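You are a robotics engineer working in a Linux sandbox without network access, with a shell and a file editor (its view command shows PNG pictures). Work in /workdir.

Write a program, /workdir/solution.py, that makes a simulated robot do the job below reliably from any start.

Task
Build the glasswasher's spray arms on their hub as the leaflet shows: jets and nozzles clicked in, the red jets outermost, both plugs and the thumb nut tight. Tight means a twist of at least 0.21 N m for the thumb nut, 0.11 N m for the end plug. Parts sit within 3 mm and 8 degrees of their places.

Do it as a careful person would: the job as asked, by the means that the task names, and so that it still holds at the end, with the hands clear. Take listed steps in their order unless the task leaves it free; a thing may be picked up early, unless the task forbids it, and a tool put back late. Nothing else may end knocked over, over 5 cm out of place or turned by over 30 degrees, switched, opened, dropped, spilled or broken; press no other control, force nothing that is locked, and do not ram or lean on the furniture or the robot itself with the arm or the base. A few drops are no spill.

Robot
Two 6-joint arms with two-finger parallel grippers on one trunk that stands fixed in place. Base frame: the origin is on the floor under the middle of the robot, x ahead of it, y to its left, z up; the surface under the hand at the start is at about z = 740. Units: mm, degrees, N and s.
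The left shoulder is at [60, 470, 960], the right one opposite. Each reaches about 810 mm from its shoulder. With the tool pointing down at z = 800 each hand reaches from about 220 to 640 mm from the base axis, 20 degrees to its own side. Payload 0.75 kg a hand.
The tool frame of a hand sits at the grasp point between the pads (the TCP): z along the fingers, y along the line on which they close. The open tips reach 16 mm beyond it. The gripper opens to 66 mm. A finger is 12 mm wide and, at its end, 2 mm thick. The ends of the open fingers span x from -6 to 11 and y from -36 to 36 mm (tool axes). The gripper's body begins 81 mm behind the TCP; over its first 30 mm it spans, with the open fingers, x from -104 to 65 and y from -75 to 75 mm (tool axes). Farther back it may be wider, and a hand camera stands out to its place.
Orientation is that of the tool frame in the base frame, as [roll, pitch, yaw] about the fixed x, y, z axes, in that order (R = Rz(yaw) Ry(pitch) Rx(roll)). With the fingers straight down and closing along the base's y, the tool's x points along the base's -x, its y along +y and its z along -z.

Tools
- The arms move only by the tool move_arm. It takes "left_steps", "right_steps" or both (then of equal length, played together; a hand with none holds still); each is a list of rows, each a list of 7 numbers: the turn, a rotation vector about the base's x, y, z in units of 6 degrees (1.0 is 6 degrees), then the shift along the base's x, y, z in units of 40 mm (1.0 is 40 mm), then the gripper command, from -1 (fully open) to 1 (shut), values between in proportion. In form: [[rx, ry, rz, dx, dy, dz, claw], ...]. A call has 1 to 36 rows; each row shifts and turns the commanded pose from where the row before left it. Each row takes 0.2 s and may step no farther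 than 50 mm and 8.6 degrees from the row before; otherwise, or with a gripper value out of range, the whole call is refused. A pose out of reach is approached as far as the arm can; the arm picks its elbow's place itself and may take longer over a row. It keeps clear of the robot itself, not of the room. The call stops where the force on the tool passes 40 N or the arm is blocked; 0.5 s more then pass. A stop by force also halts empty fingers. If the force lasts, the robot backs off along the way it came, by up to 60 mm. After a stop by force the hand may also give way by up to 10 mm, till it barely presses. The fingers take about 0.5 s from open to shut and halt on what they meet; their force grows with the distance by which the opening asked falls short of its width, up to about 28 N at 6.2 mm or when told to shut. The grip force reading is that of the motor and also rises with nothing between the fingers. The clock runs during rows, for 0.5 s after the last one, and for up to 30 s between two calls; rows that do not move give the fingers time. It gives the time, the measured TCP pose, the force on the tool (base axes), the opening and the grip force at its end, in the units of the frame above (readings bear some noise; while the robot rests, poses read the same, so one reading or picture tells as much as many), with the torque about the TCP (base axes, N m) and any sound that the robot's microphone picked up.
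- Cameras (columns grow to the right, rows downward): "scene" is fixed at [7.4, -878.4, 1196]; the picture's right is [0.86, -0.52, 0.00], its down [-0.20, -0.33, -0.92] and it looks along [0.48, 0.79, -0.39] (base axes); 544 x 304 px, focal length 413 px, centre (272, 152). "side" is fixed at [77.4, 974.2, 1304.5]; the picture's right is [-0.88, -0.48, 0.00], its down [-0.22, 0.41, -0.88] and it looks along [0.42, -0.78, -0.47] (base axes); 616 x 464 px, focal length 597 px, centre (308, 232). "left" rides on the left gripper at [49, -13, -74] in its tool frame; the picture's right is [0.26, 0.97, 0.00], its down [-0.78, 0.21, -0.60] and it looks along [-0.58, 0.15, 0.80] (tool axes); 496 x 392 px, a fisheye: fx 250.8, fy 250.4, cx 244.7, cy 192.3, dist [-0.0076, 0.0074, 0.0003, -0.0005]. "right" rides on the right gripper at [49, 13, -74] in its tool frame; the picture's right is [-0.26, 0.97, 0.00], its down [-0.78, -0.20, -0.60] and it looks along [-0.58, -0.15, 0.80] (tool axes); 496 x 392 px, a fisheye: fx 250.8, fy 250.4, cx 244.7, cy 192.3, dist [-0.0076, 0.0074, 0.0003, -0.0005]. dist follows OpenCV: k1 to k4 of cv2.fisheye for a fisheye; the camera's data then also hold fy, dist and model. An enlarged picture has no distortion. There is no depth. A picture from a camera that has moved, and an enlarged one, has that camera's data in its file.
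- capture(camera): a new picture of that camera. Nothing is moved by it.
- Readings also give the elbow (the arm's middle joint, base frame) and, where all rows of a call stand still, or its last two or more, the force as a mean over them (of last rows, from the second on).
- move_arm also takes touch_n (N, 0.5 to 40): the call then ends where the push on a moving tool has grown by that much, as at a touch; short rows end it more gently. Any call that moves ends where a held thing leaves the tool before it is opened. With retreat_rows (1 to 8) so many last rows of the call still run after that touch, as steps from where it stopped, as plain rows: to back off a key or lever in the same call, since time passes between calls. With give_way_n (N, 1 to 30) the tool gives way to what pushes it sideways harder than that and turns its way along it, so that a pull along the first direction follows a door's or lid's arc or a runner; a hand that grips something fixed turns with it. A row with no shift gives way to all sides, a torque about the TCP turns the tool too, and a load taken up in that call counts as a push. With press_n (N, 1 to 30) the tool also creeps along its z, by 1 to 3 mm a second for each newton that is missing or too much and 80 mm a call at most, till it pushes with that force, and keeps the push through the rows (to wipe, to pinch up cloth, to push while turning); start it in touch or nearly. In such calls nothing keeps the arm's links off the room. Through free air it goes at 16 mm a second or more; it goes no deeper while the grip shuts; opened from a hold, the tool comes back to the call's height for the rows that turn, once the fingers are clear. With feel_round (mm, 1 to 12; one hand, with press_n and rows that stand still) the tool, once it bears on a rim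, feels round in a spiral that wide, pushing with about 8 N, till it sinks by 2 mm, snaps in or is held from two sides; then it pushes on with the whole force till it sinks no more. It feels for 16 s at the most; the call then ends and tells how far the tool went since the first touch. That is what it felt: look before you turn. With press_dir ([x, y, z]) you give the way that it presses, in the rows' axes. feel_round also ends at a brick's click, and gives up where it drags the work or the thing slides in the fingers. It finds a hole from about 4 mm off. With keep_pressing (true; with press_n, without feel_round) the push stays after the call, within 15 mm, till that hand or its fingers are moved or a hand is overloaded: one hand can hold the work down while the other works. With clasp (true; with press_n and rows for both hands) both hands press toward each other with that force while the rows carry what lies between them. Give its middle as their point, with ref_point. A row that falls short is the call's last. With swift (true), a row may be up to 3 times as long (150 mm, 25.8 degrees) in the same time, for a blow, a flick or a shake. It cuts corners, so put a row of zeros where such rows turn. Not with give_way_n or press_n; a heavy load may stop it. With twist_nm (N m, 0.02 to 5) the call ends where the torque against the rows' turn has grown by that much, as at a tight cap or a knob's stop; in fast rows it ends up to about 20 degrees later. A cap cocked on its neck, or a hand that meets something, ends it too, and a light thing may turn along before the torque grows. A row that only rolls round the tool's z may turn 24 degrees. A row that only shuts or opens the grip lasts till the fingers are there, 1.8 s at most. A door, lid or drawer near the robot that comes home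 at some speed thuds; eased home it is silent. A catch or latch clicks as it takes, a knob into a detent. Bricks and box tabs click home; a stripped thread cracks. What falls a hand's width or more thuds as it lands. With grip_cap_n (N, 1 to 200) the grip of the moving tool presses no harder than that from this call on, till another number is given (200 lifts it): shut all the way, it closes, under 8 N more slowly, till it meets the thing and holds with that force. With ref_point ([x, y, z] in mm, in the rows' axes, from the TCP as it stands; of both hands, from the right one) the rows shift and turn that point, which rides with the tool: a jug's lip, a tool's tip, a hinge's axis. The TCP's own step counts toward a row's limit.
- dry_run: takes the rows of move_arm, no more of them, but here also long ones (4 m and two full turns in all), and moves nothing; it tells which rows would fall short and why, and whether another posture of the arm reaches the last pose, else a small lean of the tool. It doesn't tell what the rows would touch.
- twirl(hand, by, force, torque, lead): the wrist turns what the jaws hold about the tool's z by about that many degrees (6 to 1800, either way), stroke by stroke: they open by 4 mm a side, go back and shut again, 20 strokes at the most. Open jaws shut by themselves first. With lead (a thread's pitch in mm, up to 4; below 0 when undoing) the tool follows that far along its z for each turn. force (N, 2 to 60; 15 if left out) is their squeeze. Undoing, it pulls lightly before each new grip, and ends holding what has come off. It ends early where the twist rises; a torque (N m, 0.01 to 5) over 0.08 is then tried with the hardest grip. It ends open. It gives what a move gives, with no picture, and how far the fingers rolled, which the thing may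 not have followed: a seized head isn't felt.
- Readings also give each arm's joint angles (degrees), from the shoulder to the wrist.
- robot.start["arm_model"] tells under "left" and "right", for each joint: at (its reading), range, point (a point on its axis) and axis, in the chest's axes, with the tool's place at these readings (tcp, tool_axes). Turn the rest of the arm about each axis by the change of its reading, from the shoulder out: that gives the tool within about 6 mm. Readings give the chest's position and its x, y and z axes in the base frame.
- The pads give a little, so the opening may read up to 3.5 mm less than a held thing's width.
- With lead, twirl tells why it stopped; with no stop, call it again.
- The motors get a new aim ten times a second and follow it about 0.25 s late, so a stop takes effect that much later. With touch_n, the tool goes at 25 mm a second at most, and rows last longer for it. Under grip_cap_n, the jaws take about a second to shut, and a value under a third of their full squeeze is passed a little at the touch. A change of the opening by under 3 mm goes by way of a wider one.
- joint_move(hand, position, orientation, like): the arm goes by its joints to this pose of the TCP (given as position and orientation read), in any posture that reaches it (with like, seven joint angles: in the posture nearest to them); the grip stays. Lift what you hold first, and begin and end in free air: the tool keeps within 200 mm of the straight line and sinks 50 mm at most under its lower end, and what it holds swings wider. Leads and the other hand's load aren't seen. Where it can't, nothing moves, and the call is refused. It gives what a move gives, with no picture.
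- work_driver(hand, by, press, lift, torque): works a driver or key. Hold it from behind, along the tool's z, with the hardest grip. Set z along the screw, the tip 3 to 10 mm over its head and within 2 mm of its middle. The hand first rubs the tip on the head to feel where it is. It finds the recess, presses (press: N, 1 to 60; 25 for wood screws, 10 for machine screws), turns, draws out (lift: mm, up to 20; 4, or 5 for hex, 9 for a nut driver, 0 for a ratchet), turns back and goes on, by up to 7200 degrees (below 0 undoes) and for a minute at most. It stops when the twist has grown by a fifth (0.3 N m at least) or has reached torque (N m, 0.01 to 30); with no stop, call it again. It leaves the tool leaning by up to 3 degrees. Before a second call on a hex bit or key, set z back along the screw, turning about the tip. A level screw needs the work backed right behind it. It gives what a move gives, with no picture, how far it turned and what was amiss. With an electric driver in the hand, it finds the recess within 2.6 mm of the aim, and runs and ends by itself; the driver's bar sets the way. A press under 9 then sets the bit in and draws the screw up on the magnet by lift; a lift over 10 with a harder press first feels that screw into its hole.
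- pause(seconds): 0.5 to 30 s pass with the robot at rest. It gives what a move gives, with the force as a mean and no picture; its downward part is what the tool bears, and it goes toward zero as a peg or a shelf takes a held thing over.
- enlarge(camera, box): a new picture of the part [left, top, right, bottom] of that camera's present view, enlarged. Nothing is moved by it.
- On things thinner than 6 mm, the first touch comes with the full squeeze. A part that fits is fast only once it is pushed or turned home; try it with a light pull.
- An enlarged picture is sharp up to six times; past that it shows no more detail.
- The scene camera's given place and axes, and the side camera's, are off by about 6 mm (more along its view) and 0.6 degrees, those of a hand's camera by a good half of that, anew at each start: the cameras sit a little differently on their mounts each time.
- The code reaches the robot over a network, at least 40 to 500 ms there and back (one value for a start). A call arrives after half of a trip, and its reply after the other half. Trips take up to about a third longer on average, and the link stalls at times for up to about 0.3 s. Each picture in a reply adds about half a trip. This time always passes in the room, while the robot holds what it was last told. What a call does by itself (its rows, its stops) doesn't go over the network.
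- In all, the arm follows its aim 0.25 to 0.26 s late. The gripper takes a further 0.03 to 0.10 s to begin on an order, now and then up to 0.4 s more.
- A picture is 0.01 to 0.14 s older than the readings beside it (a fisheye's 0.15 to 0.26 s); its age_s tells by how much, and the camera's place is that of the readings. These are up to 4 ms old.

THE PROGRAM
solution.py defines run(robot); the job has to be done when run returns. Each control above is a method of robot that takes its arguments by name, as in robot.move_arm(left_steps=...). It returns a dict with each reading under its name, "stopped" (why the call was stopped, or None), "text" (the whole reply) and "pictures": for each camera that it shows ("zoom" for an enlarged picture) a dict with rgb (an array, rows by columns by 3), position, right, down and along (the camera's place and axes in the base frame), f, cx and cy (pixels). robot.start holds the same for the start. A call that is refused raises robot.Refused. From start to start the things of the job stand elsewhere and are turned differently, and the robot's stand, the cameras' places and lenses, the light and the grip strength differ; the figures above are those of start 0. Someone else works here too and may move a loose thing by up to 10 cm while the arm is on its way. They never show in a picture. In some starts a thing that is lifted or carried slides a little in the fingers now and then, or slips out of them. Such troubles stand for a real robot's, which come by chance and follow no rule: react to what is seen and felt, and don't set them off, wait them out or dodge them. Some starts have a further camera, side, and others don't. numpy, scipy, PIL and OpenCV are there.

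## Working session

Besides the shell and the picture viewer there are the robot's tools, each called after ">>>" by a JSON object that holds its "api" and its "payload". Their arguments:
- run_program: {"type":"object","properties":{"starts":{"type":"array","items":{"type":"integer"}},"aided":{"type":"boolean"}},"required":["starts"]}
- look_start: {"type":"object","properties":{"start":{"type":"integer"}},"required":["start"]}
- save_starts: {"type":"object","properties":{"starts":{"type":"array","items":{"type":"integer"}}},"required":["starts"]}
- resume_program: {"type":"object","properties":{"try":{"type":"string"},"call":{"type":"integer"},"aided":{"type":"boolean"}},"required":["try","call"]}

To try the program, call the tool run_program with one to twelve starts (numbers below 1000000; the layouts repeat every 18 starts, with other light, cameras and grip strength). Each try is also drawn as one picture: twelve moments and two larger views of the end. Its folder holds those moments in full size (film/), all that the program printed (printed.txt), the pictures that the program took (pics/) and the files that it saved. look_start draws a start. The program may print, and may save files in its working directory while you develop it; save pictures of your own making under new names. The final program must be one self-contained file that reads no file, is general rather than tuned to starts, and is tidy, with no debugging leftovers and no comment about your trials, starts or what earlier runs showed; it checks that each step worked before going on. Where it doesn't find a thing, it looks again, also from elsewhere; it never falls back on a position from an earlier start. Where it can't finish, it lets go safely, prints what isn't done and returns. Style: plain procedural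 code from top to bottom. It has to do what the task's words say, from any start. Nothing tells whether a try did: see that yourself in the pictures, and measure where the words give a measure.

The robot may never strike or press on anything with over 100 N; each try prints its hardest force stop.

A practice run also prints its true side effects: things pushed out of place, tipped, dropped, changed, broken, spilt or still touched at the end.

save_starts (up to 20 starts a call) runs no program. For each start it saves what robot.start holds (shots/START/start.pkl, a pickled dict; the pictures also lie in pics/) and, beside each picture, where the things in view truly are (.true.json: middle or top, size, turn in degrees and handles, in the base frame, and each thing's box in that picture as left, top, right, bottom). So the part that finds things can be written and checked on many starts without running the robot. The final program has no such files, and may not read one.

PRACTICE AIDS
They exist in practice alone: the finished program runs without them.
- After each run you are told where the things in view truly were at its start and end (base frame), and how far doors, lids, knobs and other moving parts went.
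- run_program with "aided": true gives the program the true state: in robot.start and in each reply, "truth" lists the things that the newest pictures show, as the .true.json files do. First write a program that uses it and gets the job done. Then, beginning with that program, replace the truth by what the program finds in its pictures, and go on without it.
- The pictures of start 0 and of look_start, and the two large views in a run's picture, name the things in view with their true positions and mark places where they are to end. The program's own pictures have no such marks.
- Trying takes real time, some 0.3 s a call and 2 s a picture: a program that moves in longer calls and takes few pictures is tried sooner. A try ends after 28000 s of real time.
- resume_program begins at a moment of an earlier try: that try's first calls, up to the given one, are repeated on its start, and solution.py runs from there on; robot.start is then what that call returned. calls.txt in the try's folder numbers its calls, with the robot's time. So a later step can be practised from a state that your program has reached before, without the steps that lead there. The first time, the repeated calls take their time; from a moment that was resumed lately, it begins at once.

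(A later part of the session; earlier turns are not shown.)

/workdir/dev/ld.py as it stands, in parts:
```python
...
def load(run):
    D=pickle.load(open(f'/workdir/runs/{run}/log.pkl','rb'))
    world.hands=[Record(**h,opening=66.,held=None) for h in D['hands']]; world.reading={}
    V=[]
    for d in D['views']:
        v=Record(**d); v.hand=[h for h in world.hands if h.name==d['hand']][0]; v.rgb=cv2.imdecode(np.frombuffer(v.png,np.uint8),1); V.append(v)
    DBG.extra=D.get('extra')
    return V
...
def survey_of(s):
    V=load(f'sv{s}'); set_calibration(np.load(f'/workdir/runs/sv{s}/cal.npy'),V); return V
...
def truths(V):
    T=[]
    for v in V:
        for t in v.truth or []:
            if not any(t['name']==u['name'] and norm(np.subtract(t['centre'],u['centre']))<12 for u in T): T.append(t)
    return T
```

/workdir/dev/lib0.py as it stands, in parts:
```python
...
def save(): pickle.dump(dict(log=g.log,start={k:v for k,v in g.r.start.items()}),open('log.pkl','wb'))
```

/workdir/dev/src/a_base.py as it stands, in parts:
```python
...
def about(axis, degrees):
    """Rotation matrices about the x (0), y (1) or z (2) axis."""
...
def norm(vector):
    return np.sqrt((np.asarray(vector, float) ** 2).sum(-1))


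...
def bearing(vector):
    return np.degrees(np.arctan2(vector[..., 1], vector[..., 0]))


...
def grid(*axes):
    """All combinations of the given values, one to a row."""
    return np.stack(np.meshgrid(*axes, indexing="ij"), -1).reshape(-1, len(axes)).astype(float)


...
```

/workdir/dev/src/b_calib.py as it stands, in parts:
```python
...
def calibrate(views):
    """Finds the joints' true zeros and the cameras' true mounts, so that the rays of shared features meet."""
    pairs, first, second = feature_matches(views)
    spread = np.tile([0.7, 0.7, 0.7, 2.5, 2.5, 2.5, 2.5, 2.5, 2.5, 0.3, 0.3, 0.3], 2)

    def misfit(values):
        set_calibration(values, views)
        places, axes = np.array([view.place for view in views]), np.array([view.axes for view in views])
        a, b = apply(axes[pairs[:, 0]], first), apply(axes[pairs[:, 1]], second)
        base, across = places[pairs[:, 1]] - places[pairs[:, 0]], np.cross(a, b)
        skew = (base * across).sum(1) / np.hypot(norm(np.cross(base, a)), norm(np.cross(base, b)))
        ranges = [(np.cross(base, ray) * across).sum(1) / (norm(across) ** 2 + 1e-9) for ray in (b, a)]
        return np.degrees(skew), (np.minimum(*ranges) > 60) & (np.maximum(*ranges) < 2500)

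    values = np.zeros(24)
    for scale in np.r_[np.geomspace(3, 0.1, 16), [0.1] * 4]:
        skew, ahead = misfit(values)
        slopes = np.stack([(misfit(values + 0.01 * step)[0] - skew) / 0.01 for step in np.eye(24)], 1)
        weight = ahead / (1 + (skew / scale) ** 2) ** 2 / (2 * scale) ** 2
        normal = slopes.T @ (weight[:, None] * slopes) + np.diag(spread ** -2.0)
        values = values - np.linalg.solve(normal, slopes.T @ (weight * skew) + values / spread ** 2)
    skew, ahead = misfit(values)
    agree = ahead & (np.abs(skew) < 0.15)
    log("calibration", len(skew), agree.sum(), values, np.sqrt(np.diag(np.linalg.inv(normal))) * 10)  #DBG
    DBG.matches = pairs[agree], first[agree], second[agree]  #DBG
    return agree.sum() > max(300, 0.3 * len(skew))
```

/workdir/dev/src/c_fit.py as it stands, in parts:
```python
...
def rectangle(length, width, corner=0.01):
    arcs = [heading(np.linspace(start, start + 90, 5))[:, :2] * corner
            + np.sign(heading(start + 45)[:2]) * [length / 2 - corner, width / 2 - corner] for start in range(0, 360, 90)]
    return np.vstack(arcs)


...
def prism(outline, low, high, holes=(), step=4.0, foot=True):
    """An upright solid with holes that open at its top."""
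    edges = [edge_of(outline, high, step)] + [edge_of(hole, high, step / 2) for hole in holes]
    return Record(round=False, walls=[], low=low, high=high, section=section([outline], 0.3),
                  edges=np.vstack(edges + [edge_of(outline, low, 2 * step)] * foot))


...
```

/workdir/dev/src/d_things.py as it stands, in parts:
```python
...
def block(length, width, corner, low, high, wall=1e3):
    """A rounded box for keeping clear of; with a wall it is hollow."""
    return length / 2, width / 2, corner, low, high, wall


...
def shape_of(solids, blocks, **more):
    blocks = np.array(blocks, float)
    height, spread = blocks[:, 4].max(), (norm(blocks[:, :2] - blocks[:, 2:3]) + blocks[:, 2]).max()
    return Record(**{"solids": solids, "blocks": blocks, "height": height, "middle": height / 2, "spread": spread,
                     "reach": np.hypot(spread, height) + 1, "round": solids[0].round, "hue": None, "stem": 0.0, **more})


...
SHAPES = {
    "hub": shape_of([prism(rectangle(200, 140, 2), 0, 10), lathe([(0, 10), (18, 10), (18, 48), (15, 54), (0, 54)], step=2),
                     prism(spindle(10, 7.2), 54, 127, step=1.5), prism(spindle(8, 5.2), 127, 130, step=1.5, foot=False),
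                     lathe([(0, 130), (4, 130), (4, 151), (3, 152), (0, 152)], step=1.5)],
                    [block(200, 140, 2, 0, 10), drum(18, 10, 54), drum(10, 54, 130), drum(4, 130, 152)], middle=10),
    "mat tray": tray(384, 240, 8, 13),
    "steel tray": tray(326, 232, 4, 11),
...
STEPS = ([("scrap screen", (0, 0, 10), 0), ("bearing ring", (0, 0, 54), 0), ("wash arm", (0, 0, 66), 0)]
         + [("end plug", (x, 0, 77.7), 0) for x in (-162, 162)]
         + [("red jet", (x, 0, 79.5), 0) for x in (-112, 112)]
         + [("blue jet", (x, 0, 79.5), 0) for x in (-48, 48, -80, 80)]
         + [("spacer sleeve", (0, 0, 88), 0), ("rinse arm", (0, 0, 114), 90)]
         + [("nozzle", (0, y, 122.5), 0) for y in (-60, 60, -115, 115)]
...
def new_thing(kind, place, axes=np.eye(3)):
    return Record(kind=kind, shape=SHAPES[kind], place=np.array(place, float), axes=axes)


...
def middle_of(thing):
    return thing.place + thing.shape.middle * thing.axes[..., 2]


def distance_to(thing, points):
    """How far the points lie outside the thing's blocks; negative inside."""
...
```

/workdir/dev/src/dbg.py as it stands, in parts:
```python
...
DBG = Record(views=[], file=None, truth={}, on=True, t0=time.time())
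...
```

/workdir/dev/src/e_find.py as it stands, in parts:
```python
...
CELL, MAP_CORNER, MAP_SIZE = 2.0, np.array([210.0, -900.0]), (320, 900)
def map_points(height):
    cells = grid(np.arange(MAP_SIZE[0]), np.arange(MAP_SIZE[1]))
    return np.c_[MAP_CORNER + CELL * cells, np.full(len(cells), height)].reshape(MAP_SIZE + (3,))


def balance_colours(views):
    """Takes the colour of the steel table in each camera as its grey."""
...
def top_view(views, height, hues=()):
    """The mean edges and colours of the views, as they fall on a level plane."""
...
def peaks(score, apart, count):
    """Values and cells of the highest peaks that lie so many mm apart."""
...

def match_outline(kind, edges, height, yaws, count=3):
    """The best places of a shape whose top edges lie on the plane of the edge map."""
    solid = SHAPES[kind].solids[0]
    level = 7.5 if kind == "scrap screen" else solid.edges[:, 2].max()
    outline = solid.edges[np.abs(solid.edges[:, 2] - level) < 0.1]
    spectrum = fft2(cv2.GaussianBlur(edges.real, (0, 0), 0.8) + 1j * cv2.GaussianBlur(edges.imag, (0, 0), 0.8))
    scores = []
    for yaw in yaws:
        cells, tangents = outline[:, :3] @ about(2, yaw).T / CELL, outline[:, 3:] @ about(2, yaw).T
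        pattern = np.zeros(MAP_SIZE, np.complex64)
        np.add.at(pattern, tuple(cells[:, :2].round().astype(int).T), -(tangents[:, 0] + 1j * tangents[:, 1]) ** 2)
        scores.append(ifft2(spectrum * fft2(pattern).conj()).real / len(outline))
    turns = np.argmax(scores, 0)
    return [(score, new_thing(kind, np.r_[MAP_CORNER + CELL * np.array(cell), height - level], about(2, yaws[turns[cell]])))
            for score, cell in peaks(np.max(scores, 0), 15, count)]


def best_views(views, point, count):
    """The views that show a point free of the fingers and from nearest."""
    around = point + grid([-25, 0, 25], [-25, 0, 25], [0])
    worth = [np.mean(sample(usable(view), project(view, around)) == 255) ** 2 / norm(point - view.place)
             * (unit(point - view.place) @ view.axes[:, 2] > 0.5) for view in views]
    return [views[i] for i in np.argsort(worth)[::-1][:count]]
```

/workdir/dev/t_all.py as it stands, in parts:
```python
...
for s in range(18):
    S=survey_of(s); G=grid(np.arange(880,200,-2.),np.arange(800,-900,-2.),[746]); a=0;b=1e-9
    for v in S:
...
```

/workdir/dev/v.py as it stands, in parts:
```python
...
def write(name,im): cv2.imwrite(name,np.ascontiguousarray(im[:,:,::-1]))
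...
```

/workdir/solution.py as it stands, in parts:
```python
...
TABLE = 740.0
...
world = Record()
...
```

```bash
cd /workdir; python3 - <<'EOF'
s=open('dev/src/b_calib.py').read()
s=s.replace('''    """Finds the joints' true zeros and the cameras' true mounts, so that the rays of shared features meet."""''','''    """Finds the joints' true zeros and the cameras' true mounts, so that the rays of shared features meet.

    Returns the points where they meet.
    """''')
s=s.replace('''        return np.degrees(skew), (np.minimum(*ranges) > 60) & (np.maximum(*ranges) < 2500)
''','''        ahead = (np.minimum(*ranges) > 60) & (np.maximum(*ranges) < 2500)
        return np.degrees(skew), ahead, places[pairs[:, 0]] + ranges[0][:, None] * a
''')
s=s.replace('''        skew, ahead = misfit(values)
        slopes''','''        skew, ahead, _ = misfit(values)
        slopes''')
s=s.replace('''    skew, ahead = misfit(values)
    agree''','''    skew, ahead, points = misfit(values)
    agree''')
s=s.replace('''    DBG.matches = pairs[agree], first[agree], second[agree]  #DBG
    return agree.sum() > max(300, 0.3 * len(skew))
''','''    DBG.cal = values  #DBG
    return points[agree]
''')
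open('dev/src/b_calib.py','w').write(s)
s=open('dev/src/d_things.py').read()
s=s.replace('''    "mat tray":''','''    "table": shape_of([prism(rectangle(600, 1200), -1, 0, step=10, foot=False)], [block(600, 1200, 0, -40, 0)]),
    "ground": shape_of([prism(rectangle(9, 9), -1, 0)], [block(3000, 3000, 0, -200, 0)]),
    "crossbar": shape_of([prism(rectangle(9, 9), -1, 0)], [block(260, 1260, 0, 0, 110)]),
    "leaflet": shape_of([prism(rectangle(9, 9), -1, 0)], [block(330, 460, 0, -100, 0)]),
    "mat tray":''')
open('dev/src/d_things.py','w').write(s)
EOF
cat >> dev/src/e_find.py <<'EOF'
def resting_height(point, things, below=TABLE + 20):
    """The height of the first surface under the point."""
    heights = np.arange(below, TABLE, -0.5)
    column = np.c_[np.tile(point[:2], (len(heights), 1)), heights]
    return max([TABLE] + [heights[distance_to(thing, column) < 0.1].max(initial=TABLE) for thing in things])


def covered(things, margin):
    """The cells of the map that lie within a margin of the things."""
    points, mask = map_points(0), np.zeros(MAP_SIZE, bool)
    for thing in things:
        points[..., 2] = thing.place[2] + thing.shape.blocks[0, 3:5].mean()
        near = norm(points - thing.place) < thing.shape.spread + abs(margin) + 20
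        mask[near] |= distance_to(thing, points[near]) < margin
    return mask


def find_leaflet(points):
    """The leaning board that holds most of the features behind the parts."""
    points, best = points[(points[:, 0] > 650) & (points[:, 0] < 1000) & (points[:, 2] > TABLE + 15)], (0,)
    for yaw in np.arange(-30, 30, 0.5):
        axes = about(2, yaw) @ about(1, -60)
        counts, limits = np.histogram(points @ axes[:, 2], np.arange(-700, 100, 4))
        best = max(best, (counts.max(), yaw, limits[counts.argmax()] + 2))
    axes = about(2, best[1]) @ about(1, -60)
    across = np.percentile((points @ axes[:, 1])[np.abs(points @ axes[:, 2] - best[2]) < 4], [1, 99]).mean()
    foot = axes @ [0, across, best[2]]
    return new_thing("leaflet", foot + axes[:, 0] * ((TABLE - foot[2]) / axes[2, 0] + 150), axes)


def find_outline(kind, maps, heights, yaws, barred, views):
    """The best match of a flat-topped thing outside the barred cells, fitted to the views."""
    score, thing = max((match_outline(kind, maps[height]["edges"], height, yaws, barred) for height in heights),
                       key=lambda match: match[0])
    log("outline", kind, score, thing.place)  #DBG
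    if kind != "table":
        thing.place[2] = resting_height(thing.place, world.fixtures)
        thing = fit(thing, best_views(views, middle_of(thing), 4), [2, 2, 1, 0, 0, 1], tries=150)
    return thing if score > 0.27 else None


def colour_spots(kind, colours, barred, count):
    """Patches of a part's colour and size, as upright parts."""
    shape = SHAPES[kind]
    distance = norm(grid(np.arange(-20, 21), np.arange(-20, 21))).reshape(41, 41) * CELL - shape.spread
    inner, outer = distance < 0, (distance > 5) & (distance < 12)
    score = cv2.filter2D(colours[shape.hue], -1, inner / inner.sum() - outer / outer.sum()) - barred
    spots = peaks(score, 2 * shape.spread - 2, count + 1)
    log("spots", kind, np.array([value for value, _ in spots]) * 10)  #DBG
    places = [MAP_CORNER + CELL * np.array(cell) for value, cell in spots[:count] if value > 0.15]
    return [new_thing(kind, np.r_[place, resting_height(place, world.fixtures)]) for place in places]


def top_views(views):
    hues = {shape.hue for shape in SHAPES.values()} - {None}
    return {height: top_view(views, height, hues if height == 757 else ()) for height in (740, 751, 757, 763, 770)}


def find_fixtures(views, maps, landmarks):
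    """The table, the trays, the rack, the leaflet and the hub; False if one of them isn't seen."""
    world.fixtures, square, nowhere = [], np.arange(-15, 15.1, 1), np.zeros(MAP_SIZE, bool)
    world.table = find_outline("table", maps, [740], square / 3, nowhere, views)
    for kind in ("mat tray", "steel tray", "rack"):
        barred = ~covered(world.fixtures[-1:], 0) if kind == "rack" else nowhere
        world.fixtures.append(find_outline(kind, maps, [751], square, barred, views))
        if not (world.table and world.fixtures[-1]):
            return False
    world.hub = find_outline("hub", maps, [751], np.arange(0, 180, 2), covered(world.fixtures, 40), views)
    world.fixtures += [new_thing("ground", [0, 0, TABLE]), new_thing("crossbar", [60, 0, TABLE]), find_leaflet(landmarks)]
    return world.hub is not None


def find_parts(views, maps, wanted):
    """The loose parts on the table, as many of each kind as the list names."""
    parts, off_table = [], ~covered([world.table], 12)
    for kind in ("wash arm", "rinse arm", "scrap screen", "thumb nut", "spacer sleeve", "thrust washer", "red jet",
                 "blue jet", "nozzle", "bearing ring", "end plug"):
        shape, barred = SHAPES[kind], off_table | covered(parts, 5)
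        if kind not in wanted:
            continue
        if shape.hue is None:
            heights = {"wash arm": [763, 770], "rinse arm": [757, 763], "scrap screen": [751]}.get(kind, [751, 757, 763])
            yaws = [0] if shape.round else np.arange(0, 180, 1.5)
            parts += filter(None, [find_outline(kind, maps, heights, yaws, barred, views)])
        else:
            unlikely = 0.3 * covered(world.fixtures[:1] + [world.hub], 3) * (shape.hue == "black")
            parts += colour_spots(kind, maps[757], barred + unlikely, wanted.count(kind))
    return parts


EOF
python3 - <<'EOF'
s=open('/workdir/dev/src/e_find.py').read()
s=s.replace('''def match_outline(kind, edges, height, yaws, count=3):
    """The best places of a shape whose top edges lie on the plane of the edge map."""''','''def match_outline(kind, edges, height, yaws, barred):
    """The score and pose of the best match of a shape whose top edges lie on the plane of the edge map."""''')
i=s.index('    turns = np.argmax(scores, 0)'); j=s.index('def best_views')
s=s[:i]+'''    (score, cell), = peaks(np.max(scores, 0) - barred, 0, 1)
    yaw = yaws[np.argmax([scored[cell] for scored in scores])]
    return score, new_thing(kind, np.r_[MAP_CORNER + CELL * np.array(cell), height - level], about(2, yaw))


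'''+s[j:]
open('/workdir/dev/src/e_find.py','w').write(s)
EOF
cat >> dev/src/dbg.py <<'EOF'
TRUE_NAME={'hub':'spray arm hub','blue jet':'wash jet','red jet':'drive jet','nozzle':'rinse nozzle'}
def gauge(things,T):
    "rigid 2D map from truth to my frame, and the residuals"
    A=[];B=[];N=[]
    for t in T:
        c=[p for p in things if TRUE_NAME.get(p.kind,p.kind)==t['name']]
        if not c: N.append(t['name']+' MISSING'); continue
        mid=lambda p:p.place+p.shape.height/2*p.axes[:,2]
        p=min(c,key=lambda p:norm(mid(p)-t['centre']))
        if norm(mid(p)-t['centre'])>30: N.append(t['name']+' WRONG'); continue
        A.append(t['centre']);B.append(mid(p))
    A=np.array(A,float);B=np.array(B); a=A.mean(0);b=B.mean(0); z=((B-b)[:,0]+1j*(B-b)[:,1])@((A-a)[:,0]-1j*(A-a)[:,1]); R=about(2,np.degrees(np.angle(z)))
    return R,b-R@a,B-b-(A-a)@R.T,N
EOF
cat > dev/t_x.py <<'EOF'
exec(open('dev/ld.py').read())
L=[]
def log(*a): L.append(a)
for s in map(int,sys.argv[1].split(',')):
    L.clear(); S=load(f'sv{s}'); T=truths(S); t0=time.time(); X=calibrate(S); np.save(f'runs/sv{s}/cal.npy',DBG.cal); np.save(f'runs/sv{s}/X.npy',X); t1=time.time(); balance_colours(S)
    M=top_views(S); ok=find_fixtures(S,M,X); P=find_parts(S,M,[k for k,_,_ in STEPS])
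    R,t,res,N=gauge(P+[world.hub],T)
    print(s,ok,len(X),len(P),N,'rot %.2f'%bearing(R[:,0]),t,'res',abs(res).max(0),'t %.0f %.0f'%(t1-t0,time.time()-t1),'table',world.table.place[:2],'out',np.array([l[2] for l in L if l[0]=='outline'])*10,' '.join(str(l[2][-2:]) for l in L if l[0]=='spots'),flush=True)
    pickle.dump([(t.kind,t.place,t.axes) for t in world.fixtures+[world.table,world.hub]+P],open(f'runs/sv{s}/things.pkl','wb'))
EOF
(OMP_NUM_THREADS=1 python3 dev/t_x.py 0,1,2,3,4,5,6,7,8 & OMP_NUM_THREADS=1 python3 dev/t_x.py 9,10,11,12,13,14,15,16,17; wait) | sort -n
```

```text
0 True 2403 18 ['thumb nut WRONG'] rot 0.09 [-0.4  0.6 -0.5] res [10.4  3.9  2.2] t 4 11 table [596.  54.] out [5.6 8.2 7.7 8.6 7.6 6.8 7.7 5.5 8.2] [3.3 3.1] [6.5 0. ] [4.1 2.5] [7.9 0.4] [1.8 0.5] [1.3 1.2] [6.5 3. ]
1 True 2438 19 [] rot -0.45 [2.2 2.4 0.4] res [2.  4.3 2.5] t 4 10 table [648.  -2.] out [6.1 7.5 7.3 8.3 7.8 7.3 7.2 5.  7.7] [9.2 3.3] [5.9 0. ] [6.4 3.5] [7.9 0.3] [8. 0.] [3.  1.9] [6.6 2.9]
2 True 1683 19 [] rot -0.42 [3.4 1.7 0.5] res [1.5 2.6 1.5] t 3 11 table [ 600. -152.] out [5.8 7.6 7.2 8.  8.1 7.7 7.7 5.  7.6] [8.6 2.8] [6.8 0. ] [6.4 3.2] [9.1 1. ] [8.5 0.4] [7.8 1.7] [5.9 4.5]
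3 True 2877 19 [] rot -0.29 [-5.6 -1.9  0.4] res [4.3 2.4 2. ] t 3 10 table [592.  46.] out [6.1 7.9 7.5 8.  8.1 7.  4.6 5.  8.7] [7.5 3.8] [5.2 0. ] [9.6 4. ] [8.6 0.2] [6.2 0.5] [8.  2.6] [5.7 3.2]
4 True 2604 18 ['drive jet WRONG'] rot -0.16 [ 0.2  1.9 -1.2] res [8.  4.1 5.1] t 3 11 table [598.  50.] out [5.2 7.7 6.8 8.1 6.9 3.3 7.3 4.8 8.3] [7.7 3. ] [7.1 0. ] [4.7 3.7] [0.7 0.4] [7.3 0.5] [5.5 2.4] [3.6 3. ]
5 True 2713 18 [] rot 0.01 [ 1.9  0.3 -0.2] res [3.8 3.4 1.5] t 4 11 table [598. 152.] out [5.7 8.1 7.3 8.3 7.8 5.1 7.5 5.5 8.7] [7.3 2.9] [4.6 0. ] [9.4 3.3] [7.9 0.2] [8.  0.1] [1.3 1.1] [6.  3.5]
6 True 2351 19 [] rot 0.19 [-4.4 -1.6  1.6] res [2.  1.7 2.8] t 3 10 table [602. 102.] out [5.9 7.3 7.2 7.6 8.  7.2 7.1 5.2 8.8] [7.9 3. ] [7.2 0. ] [9.8 3.5] [7.5 0.4] [8.8 0.5] [8.4 2.1] [6.  2.4]
7 True 2436 19 [] rot 0.30 [ 7.1 -0.3  1.2] res [1.8 2.3 4. ] t 3 11 table [604.  52.] out [5.7 7.8 7.6 7.3 7.2 6.7 6.6 5.3 7.6] [7.8 3.5] [4.1 0. ] [8.3 2.8] [8.8 0.2] [8.3 0.6] [5.5 2.6] [6.2 3. ]
8 True 3082 19 ['end plug WRONG'] rot 0.73 [ 8.1 -0.2  1.1] res [1.4 1.6 7.8] t 4 10 table [604. 108.] out [5.9 8.  7.7 7.9 8.1 5.1 7.5 5.7 8.4] [8.3 3.8] [6.5 0. ] [9.7 3.7] [8.8 0.1] [8.6 0.4] [8.2 1.4] [3.  2.7]
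9 True 2774 19 [] rot 0.44 [ 0.1 -0.2 -0.2] res [2.9 2.8 2.1] t 4 11 table [598.  58.] out [5.6 7.5 7.4 8.5 7.7 7.2 4.5 5.3 8.3] [8.1 3.2] [6.9 0. ] [9.3 3.5] [8.3 0.2] [8.1 0.1] [6.4 1.9] [6.4 3.3]
10 True 2316 19 [] rot -0.67 [-1.7  2.3  0.5] res [1.9 2.  2. ] t 3 11 table [596. 146.] out [5.7 7.9 7.3 7.5 7.6 7.2 7.1 5.2 5.8] [7.3 3.5] [3.9 0. ] [6.1 3.5] [8.1 0.2] [7.7 0.2] [8.2 2.9] [7.2 2.8]
11 True 2548 19 [] rot -0.54 [ 1.2 -2.8  0.4] res [4.4 1.9 2.2] t 4 11 table [600.  92.] out [5.8 8.1 7.3 7.6 7.9 5.3 7.6 5.2 8.2] [8.8 3.3] [5.3 0. ] [7.8 3.5] [8.  0.2] [5.9 0.9] [1.9 1.3] [5.5 3. ]
12 True 3034 19 [] rot -0.61 [ 2.5 -0.8  0.4] res [3.2 5.8 3.4] t 4 11 table [602. 146.] out [5.4 7.8 7.7 7.8 8.3 7.5 7.6 5.4 7.6] [8.1 3.5] [5. 0.] [8.4 3.2] [8.3 0.1] [8.4 0.2] [5.7 3.3] [6.7 2.8]
13 True 2701 19 [] rot -0.33 [-4.1  1.5 -0.1] res [1.7 2.2 1.6] t 4 11 table [602.  98.] out [5.5 8.1 7.2 8.1 7.8 7.4 7.6 5.6 7.9] [7.3 4. ] [6.6 0. ] [9.4 3.8] [7.8 0.6] [8.3 0.5] [7. 2.] [5.4 3.3]
14 True 3209 18 ['drive jet WRONG', 'end plug WRONG'] rot -0.91 [0.4 0.5 0.2] res [1.2 2.5 2.4] t 4 11 table [596. -54.] out [5.5 7.8 7.1 8.1 7.8 7.4 7.6 5.6 8.4] [7.7 2.4] [7.2 1.3] [5.6 2.8] [0.5 0.4] [8.4 0.1] [7.3 0.8] [3.6 2.3]
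15 True 2390 19 [] rot -0.10 [2.  0.8 0.2] res [1.  2.1 1.8] t 3 10 table [598. -50.] out [5.9 8.  7.5 7.5 8.  7.7 7.7 5.  7.2] [8.  3.3] [4.5 0. ] [9.5 3.1] [9.  0.3] [8.7 0. ] [8.2 2.2] [6.8 3.6]
16 True 1364 19 [] rot 1.02 [-1.3 -3.2  0.1] res [4.9 2.9 1.3] t 3 11 table [ 600. -242.] out [5.3 7.8 7.3 7.8 8.1 5.4 7.7 5.8 8.2] [9.1 3.7] [5.1 0. ] [8.2 2.5] [8.9 2.5] [8.2 1.5] [7.9 2.7] [4.8 4. ]
17 True 1229 19 [] rot -0.24 [-1.8  2.6  0.3] res [1.5 1.4 1.8] t 3 10 table [ 594. -150.] out [6.  7.7 7.5 8.  7.6 7.3 7.5 5.  7.3] [8.9 3.4] [4.9 0. ] [7.3 3.3] [8.  0.7] [8.6 0.2] [4.3 1.8] [6.3 4.5]
```

```bash
cd /workdir; python3 - <<'EOF'
s=open('dev/src/e_find.py').read()
s=s.replace('''    outline = solid.edges[np.abs(solid.edges[:, 2] - level) < 0.1]
''','''    outline = solid.edges[(np.abs(solid.edges[:, 2] - level) < 0.1) & (solid.edges[:, 0] < 200)]
''')
s=s.replace('''np.array([value for value, _ in spots]) * 10)  #DBG''','''np.array([value for value, _ in spots]) * 10, [MAP_CORNER + CELL * np.array(cell) for _, cell in spots[-2:]])  #DBG''')
open('dev/src/e_find.py','w').write(s)
s=open('dev/t_x.py').read()
s=s.replace("S=load(f'sv{s}')","S=survey_of(s)").replace("X=calibrate(S); np.save(f'runs/sv{s}/cal.npy',DBG.cal); np.save(f'runs/sv{s}/X.npy',X);","X=np.load(f'runs/sv{s}/X.npy');")
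s=s.replace("""'t %.0f %.0f'%(t1-t0,time.time()-t1),'table',world.table.place[:2],'out',np.array([l[2] for l in L if l[0]=='outline'])*10,""","").replace("if l[0]=='spots'),flush","if l[0]=='spots'),*L[-1][3],flush").replace("'rot %.2f'%bearing(R[:,0]),t,","")
open('dev/t_find.py','w').write(s)
EOF
(OMP_NUM_THREADS=1 python3 dev/t_find.py 0,1,2,3,4,5,6,7,8 & OMP_NUM_THREADS=1 python3 dev/t_find.py 9,10,11,12,13,14,15,16,17; wait) | sort -n
```

```text
0 True 2403 19 [] res [2.2 3.7 2.2] [8.7 3.3] [6.5 0. ] [4.1 2.5] [7.9 0.5] [7.8 0.5] [7.2 1.6] [6.5 3. ] [ 414. -116.] [768. 116.]
1 True 2438 19 [] res [2.  4.3 2.5] [9.2 3.3] [5.9 0. ] [6.4 3.5] [7.9 0.4] [8. 0.] [6.5 1.9] [6.6 2.9] [ 548. -274.] [ 708. -606.]
2 True 1683 19 [] res [1.5 2.6 1.5] [8.6 2.8] [6.8 0. ] [6.4 3.2] [9.1 1. ] [8.5 0.4] [7.8 1.7] [5.9 4.5] [ 316. -646.] [ 778. -198.]
3 True 2877 19 [] res [3.6 2.4 2. ] [7.5 3.8] [5.2 0. ] [9.6 4. ] [8.6 0.2] [8.  0.5] [8.  2.6] [5.7 3.2] [ 306. -190.] [712.  12.]
4 True 2604 19 [] res [1.8 3.9 5. ] [7.7 3. ] [7.1 0. ] [4.7 3.7] [6.1 0.7] [7.3 0.5] [5.5 2.4] [5.1 3. ] [ 276. -404.] [770. 170.]
5 True 2713 19 [] res [3.8 3.4 1.5] [7.3 2.9] [4.6 0. ] [9.4 3.3] [7.9 0.3] [8.  0.1] [6.6 1.6] [6.  3.5] [ 290. -104.] [750. 248.]
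6 True 2351 19 [] res [2.  1.7 2.8] [7.9 3. ] [7.2 0. ] [9.8 3.5] [7.5 0.4] [8.8 0.5] [8.4 2.1] [6.  2.4] [ 382. -412.] [ 698. -508.]
7 True 2436 19 [] res [1.8 2.3 4. ] [7.8 3.5] [4.1 0. ] [8.3 2.8] [8.8 0.3] [8.3 0.6] [7.7 2.6] [6.2 3. ] [ 414. -130.] [750. 142.]
8 True 3082 19 [] res [2.3 1.6 7.9] [8.3 3.8] [6.5 0. ] [9.7 3.7] [8.8 0.2] [8.6 0.4] [8.2 1.4] [4.6 3. ] [ 286. -184.] [790.  88.]
9 True 2774 19 [] res [2.9 2.8 2.1] [8.1 3.2] [6.9 0. ] [9.3 3.5] [8.3 0.5] [8.1 0.1] [6.4 1.9] [6.4 3.3] [ 332. -122.] [762.  58.]
10 True 2316 19 [] res [1.9 2.  2. ] [7.3 3.5] [3.9 0. ] [6.1 3.5] [8.1 0.4] [7.7 0.2] [8.2 2.9] [7.2 2.8] [330. -32.] [742. 134.]
11 True 2548 19 [] res [3.1 1.8 2.2] [8.8 3.3] [5.3 0. ] [7.8 3.5] [8.  0.5] [8.  0.9] [7.6 1.9] [5.5 3. ] [ 310. -232.] [776. 230.]
12 True 3034 19 [] res [3.2 5.8 3.4] [8.1 3.5] [5. 0.] [8.4 3.2] [8.3 0.4] [8.4 0.2] [5.7 3.3] [6.7 2.9] [ 440. -366.] [252. 216.]
13 True 2701 19 [] res [1.7 2.2 1.6] [7.3 4. ] [6.6 0. ] [9.4 3.8] [7.8 0.6] [8.3 0.5] [7. 2.] [5.4 3.3] [ 322. -256.] [ 702. -512.]
14 True 3209 19 [] res [1.4 2.6 2.4] [7.7 2.4] [7.2 1.3] [5.6 2.9] [8.3 0.5] [8.4 0.1] [7.3 0.8] [5.2 3.6] [ 272. -366.] [734. -80.]
15 True 2390 19 [] res [1.  2.1 1.8] [8.  3.3] [4.5 0. ] [9.5 3.1] [9.  0.5] [8.7 0. ] [8.2 2.2] [6.8 3.6] [ 388. -188.] [758. -68.]
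16 True 1364 19 [] res [4.6 3.  1.3] [9.1 3.7] [5.1 0. ] [8.2 2.9] [8.9 2.5] [8.2 1.5] [7.9 2.7] [5. 4.] [ 290. -370.] [ 766. -270.]
17 True 1229 19 [] res [1.5 1.4 1.8] [8.9 3.4] [4.9 0. ] [7.3 3.3] [8.  0.7] [8.6 0.2] [7.5 1.8] [6.3 4.5] [ 326. -322.] [ 756. -198.]
```

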